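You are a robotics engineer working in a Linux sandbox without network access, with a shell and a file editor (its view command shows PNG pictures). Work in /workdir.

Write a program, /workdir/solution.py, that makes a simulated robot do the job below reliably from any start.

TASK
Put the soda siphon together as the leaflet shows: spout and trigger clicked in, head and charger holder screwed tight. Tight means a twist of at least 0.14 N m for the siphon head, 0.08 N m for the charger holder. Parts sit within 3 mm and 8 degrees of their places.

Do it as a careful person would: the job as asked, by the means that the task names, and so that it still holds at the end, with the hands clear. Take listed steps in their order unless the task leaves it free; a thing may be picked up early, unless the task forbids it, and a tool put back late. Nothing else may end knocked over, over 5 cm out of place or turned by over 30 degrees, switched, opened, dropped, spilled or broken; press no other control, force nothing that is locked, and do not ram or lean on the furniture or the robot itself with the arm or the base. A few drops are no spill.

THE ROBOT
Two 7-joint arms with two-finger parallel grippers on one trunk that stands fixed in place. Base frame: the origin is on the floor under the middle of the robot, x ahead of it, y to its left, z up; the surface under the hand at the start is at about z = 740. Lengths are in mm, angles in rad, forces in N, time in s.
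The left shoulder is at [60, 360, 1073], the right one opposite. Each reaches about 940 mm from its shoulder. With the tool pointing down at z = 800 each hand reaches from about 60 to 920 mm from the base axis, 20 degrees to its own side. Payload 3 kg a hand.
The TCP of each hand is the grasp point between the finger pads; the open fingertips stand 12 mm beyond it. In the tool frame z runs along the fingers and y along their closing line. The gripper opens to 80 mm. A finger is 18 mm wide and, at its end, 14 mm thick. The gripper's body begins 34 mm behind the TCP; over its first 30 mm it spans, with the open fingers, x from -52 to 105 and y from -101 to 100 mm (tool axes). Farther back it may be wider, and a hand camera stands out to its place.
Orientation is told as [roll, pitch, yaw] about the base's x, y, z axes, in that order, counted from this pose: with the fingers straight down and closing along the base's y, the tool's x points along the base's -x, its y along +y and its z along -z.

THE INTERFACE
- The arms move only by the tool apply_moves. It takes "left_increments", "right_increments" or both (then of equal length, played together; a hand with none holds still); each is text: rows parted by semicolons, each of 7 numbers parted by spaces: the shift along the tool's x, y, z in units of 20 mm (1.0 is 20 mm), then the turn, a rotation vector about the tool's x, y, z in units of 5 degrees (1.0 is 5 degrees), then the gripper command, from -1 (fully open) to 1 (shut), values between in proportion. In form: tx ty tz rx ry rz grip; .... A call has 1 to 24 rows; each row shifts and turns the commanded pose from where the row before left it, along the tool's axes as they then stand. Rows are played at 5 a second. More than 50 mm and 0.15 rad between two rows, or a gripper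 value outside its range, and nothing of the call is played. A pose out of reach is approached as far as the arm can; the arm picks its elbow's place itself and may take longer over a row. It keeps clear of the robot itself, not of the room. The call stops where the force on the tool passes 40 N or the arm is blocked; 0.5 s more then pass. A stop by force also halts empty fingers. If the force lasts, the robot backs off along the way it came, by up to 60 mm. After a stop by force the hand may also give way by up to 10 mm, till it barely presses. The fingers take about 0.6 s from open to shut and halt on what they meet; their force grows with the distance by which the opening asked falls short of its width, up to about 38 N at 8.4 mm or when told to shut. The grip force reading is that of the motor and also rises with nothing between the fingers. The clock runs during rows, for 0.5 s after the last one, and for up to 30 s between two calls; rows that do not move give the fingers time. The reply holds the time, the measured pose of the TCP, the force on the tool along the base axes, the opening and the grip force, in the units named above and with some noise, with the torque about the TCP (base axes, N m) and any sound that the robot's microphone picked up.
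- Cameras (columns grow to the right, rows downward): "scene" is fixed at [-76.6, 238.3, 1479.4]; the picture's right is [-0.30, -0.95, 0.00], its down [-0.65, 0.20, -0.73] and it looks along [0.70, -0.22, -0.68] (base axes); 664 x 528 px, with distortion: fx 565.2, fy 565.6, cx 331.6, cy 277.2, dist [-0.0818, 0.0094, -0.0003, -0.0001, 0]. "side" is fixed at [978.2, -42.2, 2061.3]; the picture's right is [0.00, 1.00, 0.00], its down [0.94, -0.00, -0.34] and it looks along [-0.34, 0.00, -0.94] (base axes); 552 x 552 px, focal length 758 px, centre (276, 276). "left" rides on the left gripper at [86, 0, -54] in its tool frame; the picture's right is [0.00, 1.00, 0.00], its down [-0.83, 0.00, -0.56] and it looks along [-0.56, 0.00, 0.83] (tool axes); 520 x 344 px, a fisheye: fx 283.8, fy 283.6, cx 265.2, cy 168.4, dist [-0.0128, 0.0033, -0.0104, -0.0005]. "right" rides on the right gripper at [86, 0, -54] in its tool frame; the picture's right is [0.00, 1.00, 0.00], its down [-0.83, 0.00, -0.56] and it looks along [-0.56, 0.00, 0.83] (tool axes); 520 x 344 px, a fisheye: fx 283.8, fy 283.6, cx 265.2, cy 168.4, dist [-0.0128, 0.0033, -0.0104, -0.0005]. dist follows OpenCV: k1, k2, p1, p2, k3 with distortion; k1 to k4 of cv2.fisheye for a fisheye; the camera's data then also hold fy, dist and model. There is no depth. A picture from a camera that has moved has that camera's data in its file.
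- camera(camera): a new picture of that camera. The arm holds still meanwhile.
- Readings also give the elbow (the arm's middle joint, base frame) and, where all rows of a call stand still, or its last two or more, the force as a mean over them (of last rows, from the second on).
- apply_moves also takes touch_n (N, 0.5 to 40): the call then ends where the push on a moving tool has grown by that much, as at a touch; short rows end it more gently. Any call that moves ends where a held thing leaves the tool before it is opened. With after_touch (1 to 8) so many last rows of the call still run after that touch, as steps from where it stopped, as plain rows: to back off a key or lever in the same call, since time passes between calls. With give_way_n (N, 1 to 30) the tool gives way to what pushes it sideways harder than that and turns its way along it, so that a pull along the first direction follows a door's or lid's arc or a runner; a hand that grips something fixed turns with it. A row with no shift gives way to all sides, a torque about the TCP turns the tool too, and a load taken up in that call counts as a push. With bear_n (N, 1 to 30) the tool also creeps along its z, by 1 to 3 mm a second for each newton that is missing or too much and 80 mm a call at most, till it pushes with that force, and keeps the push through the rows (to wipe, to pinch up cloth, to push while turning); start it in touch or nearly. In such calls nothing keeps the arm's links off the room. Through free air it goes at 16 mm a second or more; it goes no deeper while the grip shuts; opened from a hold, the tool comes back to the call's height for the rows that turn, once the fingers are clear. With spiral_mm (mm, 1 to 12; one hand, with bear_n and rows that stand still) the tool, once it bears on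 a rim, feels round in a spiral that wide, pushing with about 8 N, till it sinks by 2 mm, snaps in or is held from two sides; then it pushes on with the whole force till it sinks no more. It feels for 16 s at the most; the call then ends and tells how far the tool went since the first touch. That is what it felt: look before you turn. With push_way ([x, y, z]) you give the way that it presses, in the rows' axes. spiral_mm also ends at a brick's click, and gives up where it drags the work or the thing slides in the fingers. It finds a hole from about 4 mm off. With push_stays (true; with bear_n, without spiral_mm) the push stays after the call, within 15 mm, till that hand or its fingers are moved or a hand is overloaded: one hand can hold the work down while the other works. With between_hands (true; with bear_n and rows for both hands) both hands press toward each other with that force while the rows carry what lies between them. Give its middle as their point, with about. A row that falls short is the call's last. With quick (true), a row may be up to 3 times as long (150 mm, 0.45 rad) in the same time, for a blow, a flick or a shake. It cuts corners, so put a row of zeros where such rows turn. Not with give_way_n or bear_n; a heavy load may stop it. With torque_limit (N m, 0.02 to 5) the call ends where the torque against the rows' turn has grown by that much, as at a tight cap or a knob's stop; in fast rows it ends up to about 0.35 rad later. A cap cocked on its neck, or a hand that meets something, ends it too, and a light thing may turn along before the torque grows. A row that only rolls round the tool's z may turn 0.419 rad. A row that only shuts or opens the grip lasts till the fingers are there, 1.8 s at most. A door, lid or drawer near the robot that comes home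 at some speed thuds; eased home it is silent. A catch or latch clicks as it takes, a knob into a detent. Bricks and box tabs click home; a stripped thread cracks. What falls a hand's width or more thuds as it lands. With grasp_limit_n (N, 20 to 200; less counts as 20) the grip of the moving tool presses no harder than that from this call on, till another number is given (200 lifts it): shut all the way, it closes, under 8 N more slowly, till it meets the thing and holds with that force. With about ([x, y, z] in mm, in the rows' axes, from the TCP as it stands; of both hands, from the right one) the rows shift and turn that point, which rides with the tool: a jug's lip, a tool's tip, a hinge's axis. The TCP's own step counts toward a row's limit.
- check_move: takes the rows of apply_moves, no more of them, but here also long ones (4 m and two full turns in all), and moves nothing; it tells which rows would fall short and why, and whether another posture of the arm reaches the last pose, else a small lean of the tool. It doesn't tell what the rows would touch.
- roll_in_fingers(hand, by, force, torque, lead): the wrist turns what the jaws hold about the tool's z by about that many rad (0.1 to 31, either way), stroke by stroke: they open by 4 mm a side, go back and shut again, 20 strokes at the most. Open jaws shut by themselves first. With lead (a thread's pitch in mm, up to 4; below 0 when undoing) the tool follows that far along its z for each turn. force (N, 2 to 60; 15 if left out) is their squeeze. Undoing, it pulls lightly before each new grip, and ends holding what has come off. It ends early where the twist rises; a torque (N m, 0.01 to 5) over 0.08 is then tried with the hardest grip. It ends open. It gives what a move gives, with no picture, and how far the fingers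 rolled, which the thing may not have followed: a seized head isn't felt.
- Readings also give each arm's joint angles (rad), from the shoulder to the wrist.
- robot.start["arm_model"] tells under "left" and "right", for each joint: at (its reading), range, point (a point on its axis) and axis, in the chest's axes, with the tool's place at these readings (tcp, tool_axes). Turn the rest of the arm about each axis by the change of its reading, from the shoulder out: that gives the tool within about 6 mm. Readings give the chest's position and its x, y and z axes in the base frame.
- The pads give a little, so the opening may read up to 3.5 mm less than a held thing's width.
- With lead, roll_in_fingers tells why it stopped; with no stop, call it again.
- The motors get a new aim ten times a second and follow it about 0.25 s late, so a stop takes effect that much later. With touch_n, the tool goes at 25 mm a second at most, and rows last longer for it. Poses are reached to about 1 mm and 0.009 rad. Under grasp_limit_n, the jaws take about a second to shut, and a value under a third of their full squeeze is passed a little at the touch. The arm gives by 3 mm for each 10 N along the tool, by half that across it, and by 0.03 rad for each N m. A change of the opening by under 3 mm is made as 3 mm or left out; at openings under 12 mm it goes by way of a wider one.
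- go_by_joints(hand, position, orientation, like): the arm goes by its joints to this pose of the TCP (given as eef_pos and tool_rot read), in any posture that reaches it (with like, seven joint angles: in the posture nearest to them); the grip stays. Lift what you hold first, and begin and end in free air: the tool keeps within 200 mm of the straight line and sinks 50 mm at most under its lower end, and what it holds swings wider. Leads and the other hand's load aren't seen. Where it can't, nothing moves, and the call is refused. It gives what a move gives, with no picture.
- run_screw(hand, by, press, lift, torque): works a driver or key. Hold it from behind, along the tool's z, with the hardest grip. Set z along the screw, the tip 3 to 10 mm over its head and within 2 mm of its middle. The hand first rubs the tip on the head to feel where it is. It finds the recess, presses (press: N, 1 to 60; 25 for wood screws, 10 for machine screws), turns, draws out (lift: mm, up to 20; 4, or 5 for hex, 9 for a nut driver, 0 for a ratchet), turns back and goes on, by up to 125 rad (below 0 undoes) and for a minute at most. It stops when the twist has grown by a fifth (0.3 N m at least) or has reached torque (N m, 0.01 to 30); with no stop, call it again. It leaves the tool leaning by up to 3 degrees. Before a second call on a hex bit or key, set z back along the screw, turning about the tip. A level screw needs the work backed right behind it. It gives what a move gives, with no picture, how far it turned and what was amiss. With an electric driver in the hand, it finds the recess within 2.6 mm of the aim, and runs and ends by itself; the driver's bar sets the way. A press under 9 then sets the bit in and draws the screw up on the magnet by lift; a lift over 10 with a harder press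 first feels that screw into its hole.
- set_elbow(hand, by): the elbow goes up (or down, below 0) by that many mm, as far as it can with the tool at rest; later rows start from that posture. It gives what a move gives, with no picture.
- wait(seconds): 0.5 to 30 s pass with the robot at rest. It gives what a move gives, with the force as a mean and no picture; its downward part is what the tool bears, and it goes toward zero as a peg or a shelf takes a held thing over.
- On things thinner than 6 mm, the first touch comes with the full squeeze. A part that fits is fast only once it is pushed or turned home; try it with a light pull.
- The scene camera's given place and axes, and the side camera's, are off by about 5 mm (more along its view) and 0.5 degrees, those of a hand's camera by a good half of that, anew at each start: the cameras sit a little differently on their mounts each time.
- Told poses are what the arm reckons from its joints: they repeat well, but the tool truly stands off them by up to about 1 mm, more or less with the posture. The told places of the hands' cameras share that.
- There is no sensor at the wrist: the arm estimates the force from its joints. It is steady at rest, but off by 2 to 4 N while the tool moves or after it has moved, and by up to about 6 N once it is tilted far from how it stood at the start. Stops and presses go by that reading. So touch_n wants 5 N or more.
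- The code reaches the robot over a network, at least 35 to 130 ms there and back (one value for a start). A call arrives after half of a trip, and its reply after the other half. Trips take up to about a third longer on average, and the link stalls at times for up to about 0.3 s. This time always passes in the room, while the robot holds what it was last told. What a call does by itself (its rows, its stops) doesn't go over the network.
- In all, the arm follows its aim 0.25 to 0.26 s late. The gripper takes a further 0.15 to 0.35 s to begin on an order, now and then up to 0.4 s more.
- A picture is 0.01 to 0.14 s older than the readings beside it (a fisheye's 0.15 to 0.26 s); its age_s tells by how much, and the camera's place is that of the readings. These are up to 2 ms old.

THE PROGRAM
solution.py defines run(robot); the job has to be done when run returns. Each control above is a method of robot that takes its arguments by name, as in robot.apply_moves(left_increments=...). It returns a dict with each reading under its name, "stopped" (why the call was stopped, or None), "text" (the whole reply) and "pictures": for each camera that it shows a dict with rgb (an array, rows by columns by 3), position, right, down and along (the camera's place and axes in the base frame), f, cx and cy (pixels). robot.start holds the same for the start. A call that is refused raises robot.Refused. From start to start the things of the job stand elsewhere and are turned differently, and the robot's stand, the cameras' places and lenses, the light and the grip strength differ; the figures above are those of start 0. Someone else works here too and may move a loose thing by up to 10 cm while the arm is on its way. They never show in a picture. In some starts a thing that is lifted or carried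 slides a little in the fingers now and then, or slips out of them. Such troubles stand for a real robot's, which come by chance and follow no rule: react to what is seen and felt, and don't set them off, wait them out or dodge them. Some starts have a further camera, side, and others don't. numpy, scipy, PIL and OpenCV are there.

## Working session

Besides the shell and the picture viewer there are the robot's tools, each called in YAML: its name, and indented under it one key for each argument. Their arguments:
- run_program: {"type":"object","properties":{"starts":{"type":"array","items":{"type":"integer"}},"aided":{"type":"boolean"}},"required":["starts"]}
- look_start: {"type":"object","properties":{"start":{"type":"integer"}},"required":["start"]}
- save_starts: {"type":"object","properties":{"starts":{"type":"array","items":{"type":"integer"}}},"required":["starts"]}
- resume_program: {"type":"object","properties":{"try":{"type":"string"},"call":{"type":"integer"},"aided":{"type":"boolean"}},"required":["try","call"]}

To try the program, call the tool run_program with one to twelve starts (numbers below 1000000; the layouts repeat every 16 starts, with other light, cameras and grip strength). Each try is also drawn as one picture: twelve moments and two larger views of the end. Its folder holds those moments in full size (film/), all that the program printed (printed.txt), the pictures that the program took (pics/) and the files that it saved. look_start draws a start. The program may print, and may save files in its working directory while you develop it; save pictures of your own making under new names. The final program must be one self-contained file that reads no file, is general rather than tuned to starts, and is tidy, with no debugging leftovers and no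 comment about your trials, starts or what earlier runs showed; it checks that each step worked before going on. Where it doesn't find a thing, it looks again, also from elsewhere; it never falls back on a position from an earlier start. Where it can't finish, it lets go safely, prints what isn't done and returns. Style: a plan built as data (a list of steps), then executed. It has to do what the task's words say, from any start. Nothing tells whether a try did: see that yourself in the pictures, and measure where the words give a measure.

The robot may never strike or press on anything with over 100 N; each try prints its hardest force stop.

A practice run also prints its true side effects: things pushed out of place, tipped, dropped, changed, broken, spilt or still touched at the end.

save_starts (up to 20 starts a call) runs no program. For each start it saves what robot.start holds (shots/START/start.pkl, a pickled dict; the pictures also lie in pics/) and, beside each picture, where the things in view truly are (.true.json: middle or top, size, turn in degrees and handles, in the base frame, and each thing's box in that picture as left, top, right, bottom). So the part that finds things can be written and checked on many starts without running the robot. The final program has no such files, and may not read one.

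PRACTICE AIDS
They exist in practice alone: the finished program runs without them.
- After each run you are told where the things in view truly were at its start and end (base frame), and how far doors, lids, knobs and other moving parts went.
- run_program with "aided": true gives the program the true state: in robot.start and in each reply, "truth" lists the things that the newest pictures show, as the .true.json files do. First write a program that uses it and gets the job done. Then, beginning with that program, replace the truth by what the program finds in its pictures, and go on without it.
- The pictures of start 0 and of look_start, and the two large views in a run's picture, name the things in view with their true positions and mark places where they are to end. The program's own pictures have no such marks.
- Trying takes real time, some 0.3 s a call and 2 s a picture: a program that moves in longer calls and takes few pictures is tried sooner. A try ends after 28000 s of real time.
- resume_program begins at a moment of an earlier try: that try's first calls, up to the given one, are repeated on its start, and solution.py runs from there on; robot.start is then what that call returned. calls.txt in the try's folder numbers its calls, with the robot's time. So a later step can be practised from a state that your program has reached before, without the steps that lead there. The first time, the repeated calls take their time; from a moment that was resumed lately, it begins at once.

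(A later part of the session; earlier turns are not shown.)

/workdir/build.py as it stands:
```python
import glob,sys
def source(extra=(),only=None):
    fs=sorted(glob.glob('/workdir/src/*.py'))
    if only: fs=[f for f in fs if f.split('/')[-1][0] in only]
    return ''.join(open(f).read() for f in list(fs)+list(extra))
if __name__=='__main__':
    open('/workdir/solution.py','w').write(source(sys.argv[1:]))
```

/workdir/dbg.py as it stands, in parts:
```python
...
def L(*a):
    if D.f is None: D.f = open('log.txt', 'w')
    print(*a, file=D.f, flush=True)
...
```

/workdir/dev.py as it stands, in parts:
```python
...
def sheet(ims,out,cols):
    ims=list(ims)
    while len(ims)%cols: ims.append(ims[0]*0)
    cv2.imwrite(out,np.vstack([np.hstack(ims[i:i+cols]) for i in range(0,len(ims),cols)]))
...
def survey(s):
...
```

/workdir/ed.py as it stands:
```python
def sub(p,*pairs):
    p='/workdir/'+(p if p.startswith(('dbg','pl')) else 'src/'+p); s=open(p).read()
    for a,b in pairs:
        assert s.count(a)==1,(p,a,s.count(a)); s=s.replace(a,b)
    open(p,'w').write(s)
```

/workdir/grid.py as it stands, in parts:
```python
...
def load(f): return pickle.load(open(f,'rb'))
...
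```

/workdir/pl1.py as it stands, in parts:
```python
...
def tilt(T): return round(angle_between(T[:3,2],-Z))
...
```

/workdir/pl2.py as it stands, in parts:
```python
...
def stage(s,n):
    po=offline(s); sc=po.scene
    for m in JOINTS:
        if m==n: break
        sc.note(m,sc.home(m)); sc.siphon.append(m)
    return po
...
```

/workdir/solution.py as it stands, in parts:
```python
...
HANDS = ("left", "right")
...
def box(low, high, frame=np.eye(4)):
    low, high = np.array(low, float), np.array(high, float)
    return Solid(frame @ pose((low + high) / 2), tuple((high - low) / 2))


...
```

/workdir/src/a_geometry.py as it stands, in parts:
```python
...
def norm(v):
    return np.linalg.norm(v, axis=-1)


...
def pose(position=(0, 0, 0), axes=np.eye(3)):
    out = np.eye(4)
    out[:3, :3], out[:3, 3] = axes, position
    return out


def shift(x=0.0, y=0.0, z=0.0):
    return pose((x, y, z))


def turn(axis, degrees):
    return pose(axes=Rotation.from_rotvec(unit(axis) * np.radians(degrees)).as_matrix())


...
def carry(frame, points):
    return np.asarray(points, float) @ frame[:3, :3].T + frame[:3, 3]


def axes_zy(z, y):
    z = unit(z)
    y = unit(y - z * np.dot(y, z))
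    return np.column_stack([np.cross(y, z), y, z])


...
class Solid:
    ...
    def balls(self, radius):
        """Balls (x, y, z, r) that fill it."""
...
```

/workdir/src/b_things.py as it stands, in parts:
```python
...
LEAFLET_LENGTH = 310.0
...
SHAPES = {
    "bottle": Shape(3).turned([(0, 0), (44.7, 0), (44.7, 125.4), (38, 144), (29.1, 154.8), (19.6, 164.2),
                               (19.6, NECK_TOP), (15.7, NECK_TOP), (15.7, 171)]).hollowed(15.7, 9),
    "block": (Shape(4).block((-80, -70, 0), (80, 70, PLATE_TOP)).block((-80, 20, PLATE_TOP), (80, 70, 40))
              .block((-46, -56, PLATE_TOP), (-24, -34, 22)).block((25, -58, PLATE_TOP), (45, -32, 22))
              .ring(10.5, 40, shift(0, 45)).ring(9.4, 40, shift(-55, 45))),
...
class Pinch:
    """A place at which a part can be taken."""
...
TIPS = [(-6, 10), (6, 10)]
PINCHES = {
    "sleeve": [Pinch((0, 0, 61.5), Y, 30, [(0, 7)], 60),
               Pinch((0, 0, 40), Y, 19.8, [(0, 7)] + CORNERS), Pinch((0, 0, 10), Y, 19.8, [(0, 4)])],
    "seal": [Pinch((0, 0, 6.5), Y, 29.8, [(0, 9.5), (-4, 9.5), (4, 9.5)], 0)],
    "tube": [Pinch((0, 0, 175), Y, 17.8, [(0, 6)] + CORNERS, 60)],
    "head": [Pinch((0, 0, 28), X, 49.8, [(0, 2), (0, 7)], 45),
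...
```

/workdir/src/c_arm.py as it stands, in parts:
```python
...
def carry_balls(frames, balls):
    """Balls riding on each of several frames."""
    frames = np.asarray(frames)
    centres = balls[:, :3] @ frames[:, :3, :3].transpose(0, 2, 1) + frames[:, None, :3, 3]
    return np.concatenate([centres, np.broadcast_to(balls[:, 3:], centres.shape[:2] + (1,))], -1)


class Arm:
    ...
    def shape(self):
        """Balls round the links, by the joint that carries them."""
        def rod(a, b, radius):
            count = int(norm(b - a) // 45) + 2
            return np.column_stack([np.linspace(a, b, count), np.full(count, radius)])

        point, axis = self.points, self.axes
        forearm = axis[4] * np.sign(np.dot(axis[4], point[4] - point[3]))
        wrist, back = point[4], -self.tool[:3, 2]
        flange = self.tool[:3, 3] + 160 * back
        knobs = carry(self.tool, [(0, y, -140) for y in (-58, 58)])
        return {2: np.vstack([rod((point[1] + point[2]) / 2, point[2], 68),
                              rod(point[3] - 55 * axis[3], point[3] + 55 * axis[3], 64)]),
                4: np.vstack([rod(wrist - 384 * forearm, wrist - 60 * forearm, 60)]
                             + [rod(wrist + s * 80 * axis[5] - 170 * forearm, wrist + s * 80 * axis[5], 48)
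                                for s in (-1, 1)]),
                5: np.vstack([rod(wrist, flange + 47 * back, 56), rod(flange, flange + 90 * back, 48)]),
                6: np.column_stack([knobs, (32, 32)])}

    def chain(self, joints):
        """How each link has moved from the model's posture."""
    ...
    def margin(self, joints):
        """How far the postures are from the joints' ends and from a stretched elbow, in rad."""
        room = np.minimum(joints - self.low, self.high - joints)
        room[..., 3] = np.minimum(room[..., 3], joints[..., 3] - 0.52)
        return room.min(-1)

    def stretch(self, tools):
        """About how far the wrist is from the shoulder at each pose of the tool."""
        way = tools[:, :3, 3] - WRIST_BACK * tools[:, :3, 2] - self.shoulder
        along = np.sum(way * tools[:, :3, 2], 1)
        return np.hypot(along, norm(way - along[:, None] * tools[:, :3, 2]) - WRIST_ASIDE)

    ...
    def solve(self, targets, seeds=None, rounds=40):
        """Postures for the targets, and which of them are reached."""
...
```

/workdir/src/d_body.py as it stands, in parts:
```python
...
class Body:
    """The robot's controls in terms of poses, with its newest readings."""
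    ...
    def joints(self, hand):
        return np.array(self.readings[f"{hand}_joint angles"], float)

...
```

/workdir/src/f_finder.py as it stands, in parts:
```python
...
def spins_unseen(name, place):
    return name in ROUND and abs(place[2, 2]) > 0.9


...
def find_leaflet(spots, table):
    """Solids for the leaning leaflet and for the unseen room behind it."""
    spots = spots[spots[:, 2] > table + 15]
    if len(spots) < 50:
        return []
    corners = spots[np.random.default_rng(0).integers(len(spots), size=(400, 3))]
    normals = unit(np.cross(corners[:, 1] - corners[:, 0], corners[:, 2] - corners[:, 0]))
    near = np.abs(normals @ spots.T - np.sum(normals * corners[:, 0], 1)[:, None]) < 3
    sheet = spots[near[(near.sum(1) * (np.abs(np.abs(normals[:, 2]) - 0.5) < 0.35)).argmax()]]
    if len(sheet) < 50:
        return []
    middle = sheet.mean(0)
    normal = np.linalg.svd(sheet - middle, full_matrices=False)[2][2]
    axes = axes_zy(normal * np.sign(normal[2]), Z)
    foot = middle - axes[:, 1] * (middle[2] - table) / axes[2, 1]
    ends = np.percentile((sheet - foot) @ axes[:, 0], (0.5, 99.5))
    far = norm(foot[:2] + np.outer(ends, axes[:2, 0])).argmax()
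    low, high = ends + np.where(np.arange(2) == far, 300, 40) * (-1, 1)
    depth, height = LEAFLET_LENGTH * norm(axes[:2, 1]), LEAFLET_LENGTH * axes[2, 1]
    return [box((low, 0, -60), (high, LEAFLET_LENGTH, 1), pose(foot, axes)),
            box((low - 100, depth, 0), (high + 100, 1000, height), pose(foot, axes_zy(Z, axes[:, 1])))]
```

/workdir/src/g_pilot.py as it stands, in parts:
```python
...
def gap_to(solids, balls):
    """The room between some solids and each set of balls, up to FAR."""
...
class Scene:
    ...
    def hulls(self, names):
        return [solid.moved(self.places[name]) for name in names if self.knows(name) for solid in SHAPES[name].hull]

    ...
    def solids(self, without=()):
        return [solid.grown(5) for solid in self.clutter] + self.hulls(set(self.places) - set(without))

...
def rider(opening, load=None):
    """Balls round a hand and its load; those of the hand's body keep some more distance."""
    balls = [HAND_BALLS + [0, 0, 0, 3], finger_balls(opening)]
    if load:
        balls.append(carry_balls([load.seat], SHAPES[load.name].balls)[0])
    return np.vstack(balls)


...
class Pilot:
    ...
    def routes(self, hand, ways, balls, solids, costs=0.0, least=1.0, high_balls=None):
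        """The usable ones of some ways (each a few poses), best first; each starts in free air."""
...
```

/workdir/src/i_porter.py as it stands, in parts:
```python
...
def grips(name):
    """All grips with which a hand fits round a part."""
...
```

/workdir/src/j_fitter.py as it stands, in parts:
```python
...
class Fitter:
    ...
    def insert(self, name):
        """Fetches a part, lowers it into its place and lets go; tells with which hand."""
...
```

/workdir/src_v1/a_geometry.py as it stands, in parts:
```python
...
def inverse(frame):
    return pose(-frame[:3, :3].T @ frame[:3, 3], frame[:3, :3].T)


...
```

View /workdir/v/tight3.png

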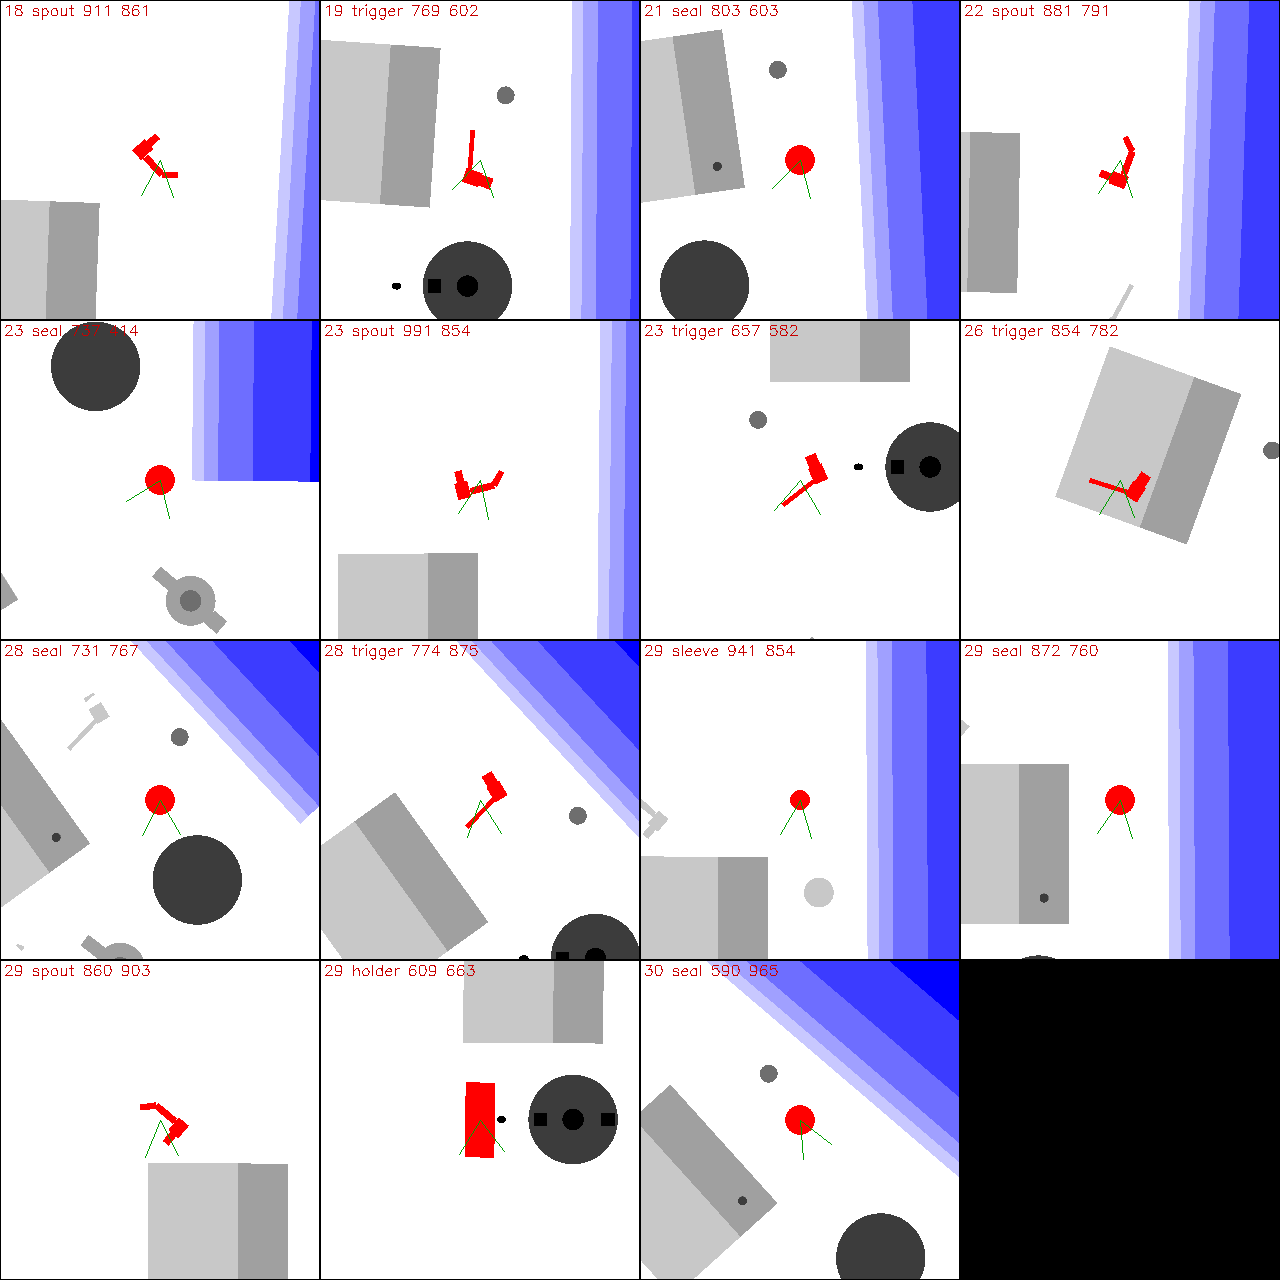

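```bash
cd /workdir && cat > pl4.py <<'EOF'
from pl2 import *
EXTRA={'trigger':[Pinch((0,30,19.5),Z,4.6,[(0,9)]+TIPS),Pinch((0,3,2.4),Z,28.9,[(0,7)]+TIPS)],
       'spout':[Pinch((0,22,11),Z,7,[(0,9)]+TIPS)],'holder':[Pinch((0,0,6),Y,29.6,[(0,8)]),Pinch((0,0,66),Y,29.6,[(0,8)])]}
for n in EXTRA: PINCHES[n]=PINCHES[n]+EXTRA[n]
CASES=[(18,'spout'),(19,'trigger'),(22,'spout'),(23,'spout'),(23,'trigger'),(26,'trigger'),(28,'seal'),(28,'trigger'),(29,'spout'),(29,'seal'),(29,'holder'),(30,'seal')]
for s,n in CASES[int(sys.argv[1])::2]:
    po=stage(s,n); sc=po.scene; P=sc.places[n]; solids=sc.solids([n]); res={}
    for k,pin in enumerate(PINCHES[n]):
        G=[g for g in grips(n) if g.width==pin.width and norm(carry(inverse(g.pose),pin.point))<12 and (P@g.pose)[2,2]<-0.55 and abs((P@g.pose)[2,1])<0.2]
        if not G: continue
        c=pose(carry(P,pin.point))
        for sk in ((0,5,10) if spins_unseen(n,P) else (0,-10,10,-20,20,-35,35,-50,50)):
          for inc in (0,-10,10):
            T=np.array([c@turn(Z,sk)@inverse(c)@P@g.pose for g in G]); T=np.array([c@turn(t[:3,0]*[1,1,0],inc)@inverse(c)@t for t in T])
            w=pin.width if spins_unseen(n,P) else (pin.width+min(18,pin.width)*abs(np.sin(np.radians(sk))))/np.cos(np.radians(sk))
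            R=rider(min(w+13,80)); B=carry_balls(T,R); low=(B[...,2]-B[...,3]).min(1)-sc.table; T[:,2,3]+=np.clip(0.6-low,0,2)
            T=T[gap_to(sc.hulls([n]),carry_balls(T,R))>1]
            if not len(T): continue
            for h in HANDS:
                for r in po.pilot.routes(h,np.stack([T@shift(z=-65),T],1),R,solids,least=.5)[:1]:
                    res[k,sk,inc]=max(res.get((k,sk,inc),(-99,)),(round(r.merit,1),h[0],tilt(r.poses[-1])))
    def top(f): return sorted([(v,k) for k,v in res.items() if f(*k)],reverse=True)[:2]
    nb=len(PINCHES[n])-len(EXTRA.get(n,[]))
    print(s,n,'\n  plain',top(lambda k,s,i:s==0 and i==0),'\n  skew',top(lambda k,s,i:k<nb and i==0),'\n  skew+extra',top(lambda k,s,i:i==0),'\n  all',top(lambda k,s,i:True),flush=True)
EOF
export OMP_NUM_THREADS=1; (python3 pl4.py 0 > v/o1.txt & python3 pl4.py 1 > v/o2.txt; wait); cat v/o1.txt v/o2.txt | sed 's/np.float64//g' | tr -d "'" | paste - - - - - | sed 's/\s\+/ /g'
```

```text
18 spout plain [] skew [] skew+extra [] all []
22 spout plain [] skew [(((0.0), r, 10), (3, -35, 0)), (((0.0), r, 10), (3, -50, 0))] skew+extra [(((0.0), r, 10), (3, -35, 0)), (((0.0), r, 10), (3, -50, 0))] all [(((0.0), r, 16), (2, 50, 10)), (((0.0), r, 16), (2, 35, 10))]
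23 trigger plain [(((-5.2), l, 19), (1, 0, 0))] skew [(((-0.0), r, 46), (3, 35, 0)), (((-0.2), l, 16), (3, -35, 0))] skew+extra [(((0.0), r, 46), (5, 35, 0)), (((-0.0), r, 46), (3, 35, 0))] all [(((0.0), r, 46), (5, 35, 0)), (((-0.0), r, 46), (3, 35, 0))]
28 seal plain [] skew [(((-6.2), l, 15), (0, 5, 0))] skew+extra [(((-6.2), l, 15), (0, 5, 0))] all [(((-6.2), l, 15), (0, 5, 0))]
29 spout plain [] skew [(((-2.2), l, 16), (2, 35, 0)), (((-2.2), l, 16), (1, 35, 0))] skew+extra [(((-2.2), l, 16), (2, 35, 0)), (((-2.2), l, 16), (1, 35, 0))] all [(((-2.2), l, 16), (2, 35, 0)), (((-2.2), l, 16), (1, 35, 0))]
29 holder plain [(((-2.2), r, 45), (2, 0, 0))] skew [(((0.0), r, 45), (1, -20, 0)), (((0.0), r, 45), (1, -35, 0))] skew+extra [(((0.0), r, 45), (2, -10, 0)), (((0.0), r, 45), (2, -20, 0))] all [(((0.0), r, 46), (2, -10, -10)), (((0.0), r, 46), (2, -35, -10))]
19 trigger plain [] skew [(((-3.6), r, 26), (1, -35, 0))] skew+extra [(((-3.6), r, 26), (1, -35, 0))] all [(((-3.6), r, 26), (1, -35, 0)), (((-4.0), r, 15), (1, -35, -10))]
23 spout plain [] skew [] skew+extra [] all []
26 trigger plain [] skew [(((-2.5), r, 3), (3, 10, 0)), (((-3.1), r, 3), (3, 20, 0))] skew+extra [(((-2.5), r, 3), (5, 10, 0)), (((-2.5), r, 3), (3, 10, 0))] all [(((-2.5), r, 3), (5, 10, 0)), (((-2.5), r, 3), (3, 10, 0))]
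28 trigger plain [] skew [(((-1.5), l, 31), (3, -20, 0)), (((-2.8), l, 31), (3, 20, 0))] skew+extra [(((-1.5), l, 31), (3, -20, 0)), (((-1.9), l, 31), (5, -20, 0))] all [(((-1.5), l, 31), (3, -20, 0)), (((-1.9), l, 31), (5, -20, 0))]
29 seal plain [] skew [] skew+extra [] all [(((-7.0), r, 10), (0, 0, 10))]
30 seal plain [] skew [] skew+extra [] all []
```

```bash
cd /workdir && cat > pl5.py <<'EOF'
from pl2 import *
for s,n in [(18,'spout'),(23,'spout'),(29,'seal'),(30,'seal')]:
    po=stage(s,n); sc=po.scene; P=sc.places[n]; res=[]
    print(s,n,carry(P,SHAPES[n].middle).round(),'bottle',sc.places['bottle'][:2,3].round(),'block',sc.places['block'][:2,3].round())
    parts={m:sc.hulls([m]) for m in sc.places if m!=n}; parts['leaf']=sc.clutter[:1]; parts['behind']=sc.clutter[1:]
    for k,pin in enumerate(PINCHES[n]):
        G=[g for g in grips(n) if g.width==pin.width and norm(carry(inverse(g.pose),pin.point))<12 and (P@g.pose)[2,2]<-0.55 and abs((P@g.pose)[2,1])<0.2]
        if not G: continue
        c=pose(carry(P,pin.point))
        for sk in ((0,5,10) if spins_unseen(n,P) else (0,-10,10,-20,20,-35,35,-50,50)):
            T=np.array([c@turn(Z,sk)@inverse(c)@P@g.pose for g in G])
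            w=pin.width if spins_unseen(n,P) else (pin.width+min(18,pin.width)*abs(np.sin(np.radians(sk))))/np.cos(np.radians(sk))
            R=rider(min(w+13,80)); B=carry_balls(T,R); low=(B[...,2]-B[...,3]).min(1)-sc.table; T[:,2,3]+=np.clip(0.6-low,0,2); T=T[low>-1.4]
            if not len(T): continue
            T=T[gap_to(sc.hulls([n]),carry_balls(T,R))>1]
            for h in HANDS:
                arm=po.body.arms[h]; U=T[arm.stretch(T)<718] if len(T) else T
                if not len(U): continue
                q,ok=arm.solve(U); U,q=U[ok],q[ok]
                if not len(U): continue
                gh={m:gap_to(S,carry_balls(U,R)) for m,S in parts.items()}; gl={m:gap_to(S,arm.balls(q)) for m,S in parts.items()}
                tot=np.min(list(gh.values())+list(gl.values()),0); i=tot.argmax()
                res.append((round(float(tot[i]),1),h[0],k,sk,tilt(U[i]),round(float(arm.margin(q)[i]),2),{m:round(g[i]) for m,g in gh.items() if g[i]<10},{m:round(g[i]) for m,g in gl.items() if g[i]<15},q[i].round(2).tolist()))
    for r in sorted(res,key=lambda r:-r[0])[:3]: print('   ',*r)
EOF
python3 pl5.py
```

```text
18 spout [867. -61. 745.] bottle [449. -77.] block [747.  72.]
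    -26.5 r 3 -35 50 0.27 {'block': -15} {'bottle': 5, 'charger': 8, 'behind': -27} [0.44, 1.46, -0.26, 0.8, -0.62, 0.07, -2.14]
    -35.6 r 3 -50 50 0.18 {'block': -2} {'bottle': 11, 'charger': -1, 'behind': -36} [0.4, 1.46, -0.09, 0.7, -1.04, 0.39, -1.71]
    -44.6 r 3 -20 35 0.18 {'block': -2} {'leaf': 0, 'behind': -45} [0.36, 1.46, 0.01, 0.7, 0.03, 0.37, -0.05]
23 spout [ 893. -176.  746.] bottle [ 574. -194.] block [ 740. -104.]
    -2.4 r 3 -50 35 0.28 {'block': -2} {'head': 2} [0.19, 1.36, 0.02, 0.8, 0.68, 0.63, -1.25]
    -18.7 r 3 50 25 0.18 {'block': -5} {'bottle': 14, 'tube': 4, 'head': -19, 'seal': 14} [0.3, 1.4, -0.03, 0.7, -0.39, 0.75, 1.0]
    -20.6 r 3 -35 50 0.04 {'block': -14} {'head': 9, 'leaf': -21, 'behind': 4} [0.1, 1.51, 0.08, 0.56, 0.96, 0.88, 1.46]
29 seal [ 784. -127.  745.] bottle [584. -45.] block [740.  -6.]
    2.0 r 0 10 0 0.05 {'block': 8, 'leaf': 6} {'tube': 3, 'leaf': 2, 'behind': 3} [0.07, 1.18, 0.4, 1.08, -0.45, 0.96, -3.6]
    0.1 r 0 5 0 0.1 {'block': 8, 'leaf': 0} {'tube': 0, 'leaf': 6, 'behind': 7} [0.11, 1.17, 0.33, 1.08, -0.38, 0.95, -3.54]
    -4.3 r 0 0 0 0.16 {'block': 8, 'leaf': -4} {'tube': -3, 'leaf': 10, 'behind': 12} [0.15, 1.15, 0.26, 1.09, -0.3, 0.94, -3.49]
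30 seal [649. 405. 744.] bottle [511. 324.] block [578. 533.]
    0.9 l 0 10 30 0.97 {'bottle': 9, 'charger': 2, 'leaf': 1} {'leaf': 9} [0.04, 0.76, -0.01, 1.79, -0.58, 0.93, -0.66]
    -1.0 l 0 5 15 1.03 {'bottle': 7, 'charger': -1, 'leaf': 2} {'bottle': 0, 'sleeve': 8} [-0.02, 0.7, -0.01, 1.93, -0.41, 0.64, -0.9]
    -1.5 l 0 0 15 0.99 {'charger': 2, 'leaf': -2} {} [-0.07, 0.74, -0.0, 1.81, -0.02, 0.86, -0.05]
```

```bash
cd /workdir && cat > ov1.py <<'EOF'
import sys; sys.ONLY='abcd'
from dev import *
ims=[]
for s in (0,5):
    st=pickle.load(open(f'shots/{s}/start.pkl','rb'))
    class R: start=st
    b=Body(R)
    if 'side' not in st['pictures']: print(s,'no side'); continue
    p=st['pictures']['side']; im=cv2.resize(p['rgb'][:,:,::-1],None,fx=2,fy=2,interpolation=cv2.INTER_CUBIC)
    A=np.column_stack([p['right'],p['down'],p['along']])
    for h in HANDS:
        a=b.arms[h]; q=b.joints(h); L=a.chain(q[None])
        print(h,'axis5 now',L[4][0,:3,:3]@a.axes[5],'axis3',L[2][0,:3,:3]@a.axes[3])
        for B in a.balls(q)[0]:
            l=(B[:3]-p['position'])@A; c=(np.array([p['cx'],p['cy']])+p['f']*l[:2]/l[2])*2
            cv2.circle(im,tuple(int(x) for x in c),int(2*p['f']*B[3]/l[2]),(0,255,0),1)
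    ims.append(im[:760])
sheet(ims[:1],'v/links1.png',1)
EOF
python3 ov1.py; python3 - <<'EOF'
import sys; sys.ONLY='abcdef'
sys.path.insert(0,'/workdir')
from dev import *
for s in range(16,32):
    V,T,sp=survey(s); L=[t for n,t in T.items() if n.startswith('leaflet')]; z,P,C=pickle.load(open(f'/workdir/v/scene{s}.pkl','rb'))
    F,h=C[1]; out=[]
    for t in L:
        c=np.array([[x,y,0] for x in(-210,210) for y in (-97,97)]); w=carry(pose(t['centre'])@turn(Z,t['yaw']),c); l=carry(inverse(F),w)+[0,h[1],0]
        out.append((l[:,0].min().round(),l[:,0].max().round(),l[:,1].min().round(),l[:,1].max().round()))
    print(s,round(h[0]),np.array(out).tolist())
EOF
```

```text
left axis5 now [ 0.26  0.97 -0.  ] axis3 [ 0.26  0.97 -0.01]
right axis5 now [-0.29  0.96 -0.  ] axis3 [-0.31  0.95 -0.05]
left axis5 now [0.45 0.89 0.  ] axis3 [0.46 0.89 0.01]
right axis5 now [-0.21  0.98  0.  ] axis3 [-0.23  0.97 -0.05]
16 445 [[-91.0, 330.0, -153.0, 43.0], [22.0, 444.0, 56.0, 254.0]]
17 454 [[117.0, 539.0, 62.0, 260.0], [-88.0, 333.0, -153.0, 44.0]]
18 455 [[-95.0, 326.0, -152.0, 44.0], [37.0, 467.0, 65.0, 282.0]]
19 447 [[-96.0, 325.0, -155.0, 42.0], [100.0, 521.0, 90.0, 286.0]]
20 449 [[-97.0, 325.0, -155.0, 42.0], [126.0, 554.0, 62.0, 274.0]]
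21 448 [[-95.0, 326.0, -152.0, 44.0], [107.0, 536.0, 69.0, 283.0]]
22 445 [[-104.0, 316.0, -152.0, 42.0], [65.0, 492.0, 75.0, 283.0]]
23 451 [[-96.0, 326.0, -153.0, 44.0], [47.0, 468.0, 98.0, 296.0]]
24 462 [[-88.0, 333.0, -153.0, 43.0], [100.0, 525.0, 81.0, 288.0]]
25 449 [[-91.0, 330.0, -153.0, 43.0], [89.0, 525.0, 41.0, 274.0]]
26 450 [[108.0, 529.0, 89.0, 285.0], [-100.0, 320.0, -154.0, 42.0]]
27 445 [[-104.0, 317.0, -153.0, 44.0], [88.0, 509.0, 87.0, 284.0]]
28 446 [[-94.0, 326.0, -151.0, 44.0], [87.0, 514.0, 72.0, 281.0]]
29 446 [[-95.0, 326.0, -153.0, 43.0], [113.0, 534.0, 114.0, 310.0]]
30 453 [[-94.0, 327.0, -155.0, 43.0], [84.0, 518.0, 80.0, 306.0]]
31 453 [[-98.0, 323.0, -154.0, 44.0], [104.0, 538.0, 43.0, 269.0]]
```

View /workdir/v/links1.png

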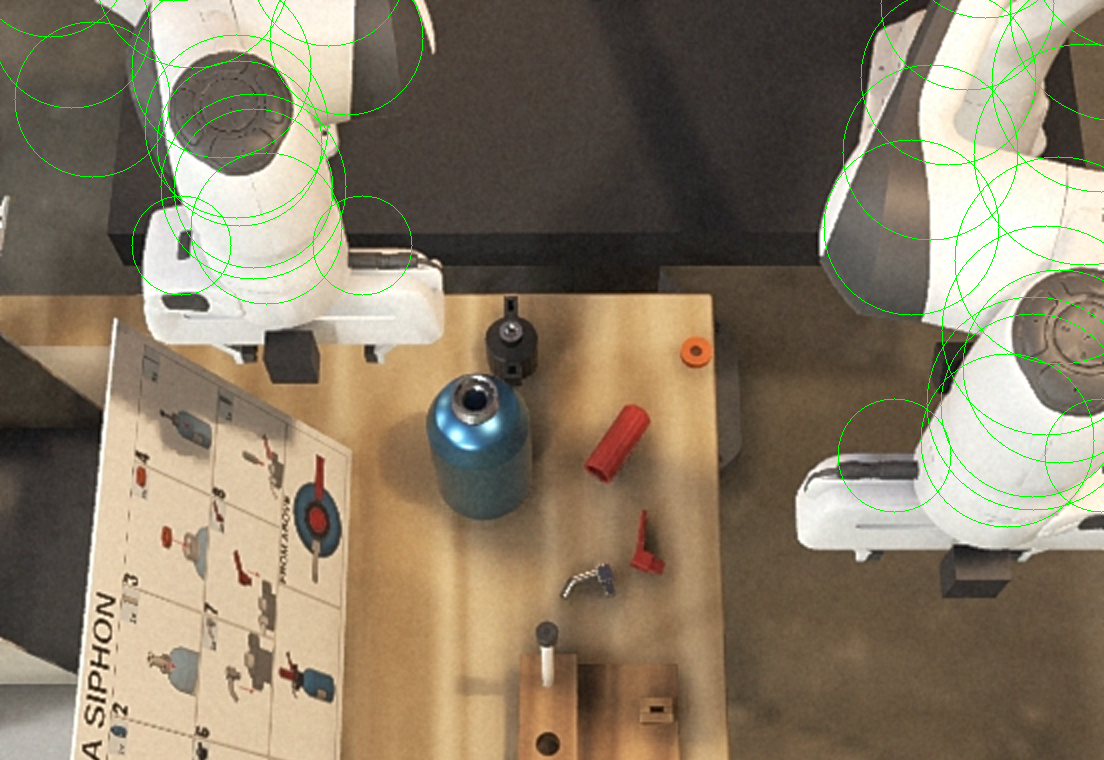

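```bash
cd /workdir && python3 - <<'EOF'
from ed import sub
sub('c_arm.py',("""        knobs = carry(self.tool, [(0, y, -140) for y in (-58, 58)])
""","""        outward = np.sign(self.shoulder[1])
        bulge = wrist - 80 * outward * axis[5] * np.sign(axis[5, 1])
"""),
("""                4: np.vstack([rod(wrist - 384 * forearm, wrist - 60 * forearm, 60)]
                             + [rod(wrist + s * 80 * axis[5] - 170 * forearm, wrist + s * 80 * axis[5], 48)
                                for s in (-1, 1)]),
""","""                4: np.vstack([rod(wrist - 384 * forearm, wrist - 200 * forearm, 60),
                              rod(wrist - 200 * forearm, bulge - 90 * forearm, 50), rod(bulge - 90 * forearm, bulge, 50)]),
"""),
("6: np.column_stack([knobs, (32, 32)])}","6: np.r_[carry(self.tool, (0, 58 * outward, -140)), 32][None]}"))
sub('f_finder.py',("300, 40) * (-1, 1)","300, 32) * (-1, 1)"),
("""    return [box((low, 0, -60), (high, LEAFLET_LENGTH, 1), pose(foot, axes)),
            box((low - 100, depth, 0), (high + 100, 1000, height), pose(foot, axes_zy(Z, axes[:, 1])))]""",
"""    level = pose(foot, axes_zy(Z, axes[:, 1]))
    return [box((low, 0, -60), (high, LEAFLET_LENGTH, 1), pose(foot, axes)),
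            box((low, depth, 0), (high, 1000, height), level),
            box((low - 200, depth + 60, 0), (high + 200, 1000, height), level)]"""))
EOF
cat > fd3.py <<'EOF'
import sys; sys.ONLY='abcdefg'
from dev import *
for s in range(16,32):
    m,o,spots=pickle.load(open(f'v/cal{s}.pkl','rb')); z,P,C=pickle.load(open(f'v/scene{s}.pkl','rb'))
    pickle.dump((z,P,[(c.frame,c.half) for c in find_leaflet(spots,740)]),open(f'v/scene{s}.pkl','wb'))
EOF
python3 fd3.py; python3 pl5.py | cut -c1-200; grep -n "= confirm\|= spot\|plan_pick \(l\|r\)\|T spout" runs/018_start24/log.txt | awk -F: '$1>1100' | grep -A1 "spot\|plan_pick" | grep -v "^--" | sed 's/  */ /g' | cut -c1-130 | head -24; ls runs/018_start24
```

```text
18 spout [867. -61. 745.] bottle [449. -77.] block [747.  72.]
    1.1 r 3 -35 35 0.12 {'block': 1} {'behind': 11} [0.39, 1.48, -0.05, 0.64, -0.25, 0.43, 0.46]
    -1.9 r 3 -10 35 0.14 {'block': -2} {'behind': 4} [0.34, 1.48, 0.04, 0.66, 0.22, 0.42, -0.4]
    -1.9 r 3 -20 35 0.18 {'block': -2} {'behind': 8} [0.36, 1.46, 0.01, 0.7, 0.03, 0.37, -0.05]
23 spout [ 893. -176.  746.] bottle [ 574. -194.] block [ 740. -104.]
    -2.4 r 3 -50 35 0.28 {'block': -2} {} [0.19, 1.36, 0.02, 0.8, 0.68, 0.63, -1.25]
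    -14.0 r 3 -35 50 0.04 {'block': -14} {'leaf': 1} [0.1, 1.51, 0.08, 0.56, 0.96, 0.88, 1.46]
    -21.0 r 3 50 25 0.13 {'block': -6} {'bottle': 7, 'tube': -1, 'head': -21, 'sleeve': 15, 'seal': 9} [0.3, 1.43, -0.04, 0.65, -0.37, 0.77, 0.98]
29 seal [ 784. -127.  745.] bottle [584. -45.] block [740.  -6.]
    10.7 r 0 5 15 0.56 {} {} [0.26, 1.14, 0.01, 1.08, 0.31, 0.97, 1.3]
    10.4 r 0 0 15 0.47 {} {} [0.27, 1.08, 0.01, 1.21, 0.34, 0.81, 1.61]
    10.0 r 0 10 15 0.39 {'leaf': 10} {'tube': 13} [0.27, 1.07, 0.01, 1.24, 0.35, 0.77, 1.69]
30 seal [649. 405. 744.] bottle [511. 324.] block [578. 533.]
    6.8 l 0 0 0 1.01 {'block': 8, 'charger': 7, 'leaf': 7} {'bottle': 7, 'tube': 8, 'sleeve': 14} [-0.08, 0.66, 0.0, 2.02, -0.0, 0.45, -0.08]
    6.8 l 0 10 0 1.01 {'block': 8, 'charger': 10} {'bottle': 7, 'tube': 8, 'sleeve': 14} [-0.08, 0.66, -0.0, 2.02, -0.0, 0.45, -0.16]
    6.6 l 0 5 0 1.01 {'block': 9, 'charger': 7} {'bottle': 7, 'tube': 8, 'sleeve': 14} [-0.08, 0.66, -0.0, 2.02, -0.0, 0.45, -0.25]
1128: = spot [398.1 -26.2 747.6] z[1.0, 0.0, 0.0] yaw-89.7 cpu14
1130: = plan_pick right tilt 35 merit -2.2 w28.4 ready False handover False cpu2
1137: = confirm [396.8 -25.6 747.5] z[1.0, 0.04, 0.0] yaw-87.6 cpu0
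1170: = spot [371.5 -10.3 747.8] z[0.95, -0.3, 0.0] yaw-107.6 cpu15
1172: = plan_pick left tilt 35 merit -2.4 w28.4 ready False handover False cpu2
1180: = confirm [370. -9.2 747.7] z[0.95, -0.3, 0.0] yaw-107.7 cpu0
1218: = spot [380.5 -4.8 747.8] z[-0.01, -1.0, 0.0] yaw179.6 cpu14
1220: = plan_pick left tilt 16 merit -6.9 w7.6 ready True handover True cpu2
1228: = confirm [380.6 -4.6 747.5] z[-0.01, -1.0, 0.0] yaw179.5 cpu0
1330: = plan_pick left tilt 4 merit -2.3 w11.6 ready True handover True cpu3
1341: = confirm [ 657. -156.3 747.7] z[0.09, -0.99, 0.07] yaw106.4 cpu0
1448: = plan_pick left tilt 15 merit -1.6 w17.8 ready True handover False cpu1
1459: = confirm [840.2 65.3 740.8] z[0.0, 0.0, 1.0] yaw0.0 cpu0
1492: = spot [757.6 28.8 749.3] z[0.97, 0.22, 0.0] yaw0.0 cpu10
1494: = plan_pick left tilt 45 merit -4.4 w17.8 ready True handover True cpu27
1501: = confirm [757.6 29.1 749.4] z[0.98, 0.22, 0.0] yaw0.0 cpu0
1545: = spot [432.6 -6.1 749.2] z[-1.0, -0.04, 0.0] yaw0.0 cpu9
1547: = plan_pick left tilt 45 merit -2.8 w17.8 ready True handover True cpu32
1555: = confirm [432.7 -5.8 749.3] z[-1.0, -0.04, 0.0] yaw0.0 cpu0
1598: = spot [431.4 -6.2 749.3] z[-1.0, -0.03, 0.0] yaw0.0 cpu8
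1600: = plan_pick left tilt 45 merit -2.7 w17.8 ready True handover True cpu32
1608: = confirm [431.5 -5.9 749.3] z[-1.0, -0.03, 0.0] yaw0.0 cpu0
1651: = spot [ 589.1 -216.5 749. ] z[-1.0, 0.03, 0.0] yaw0.0 cpu8
1670: = spot [550.6 -7.8 750.5] z[-1.0, -0.01, -0.02] yaw-173.1 cpu6
calls.txt
data.pkl
film
film.png
log.txt
pics
printed.txt
solution.py
state1013.pkl
state1076.pkl
state138.pkl
state181.pkl
state246.pkl
state419.pkl
state513.pkl
state66.pkl
state706.pkl
state759.pkl
state956.pkl
```

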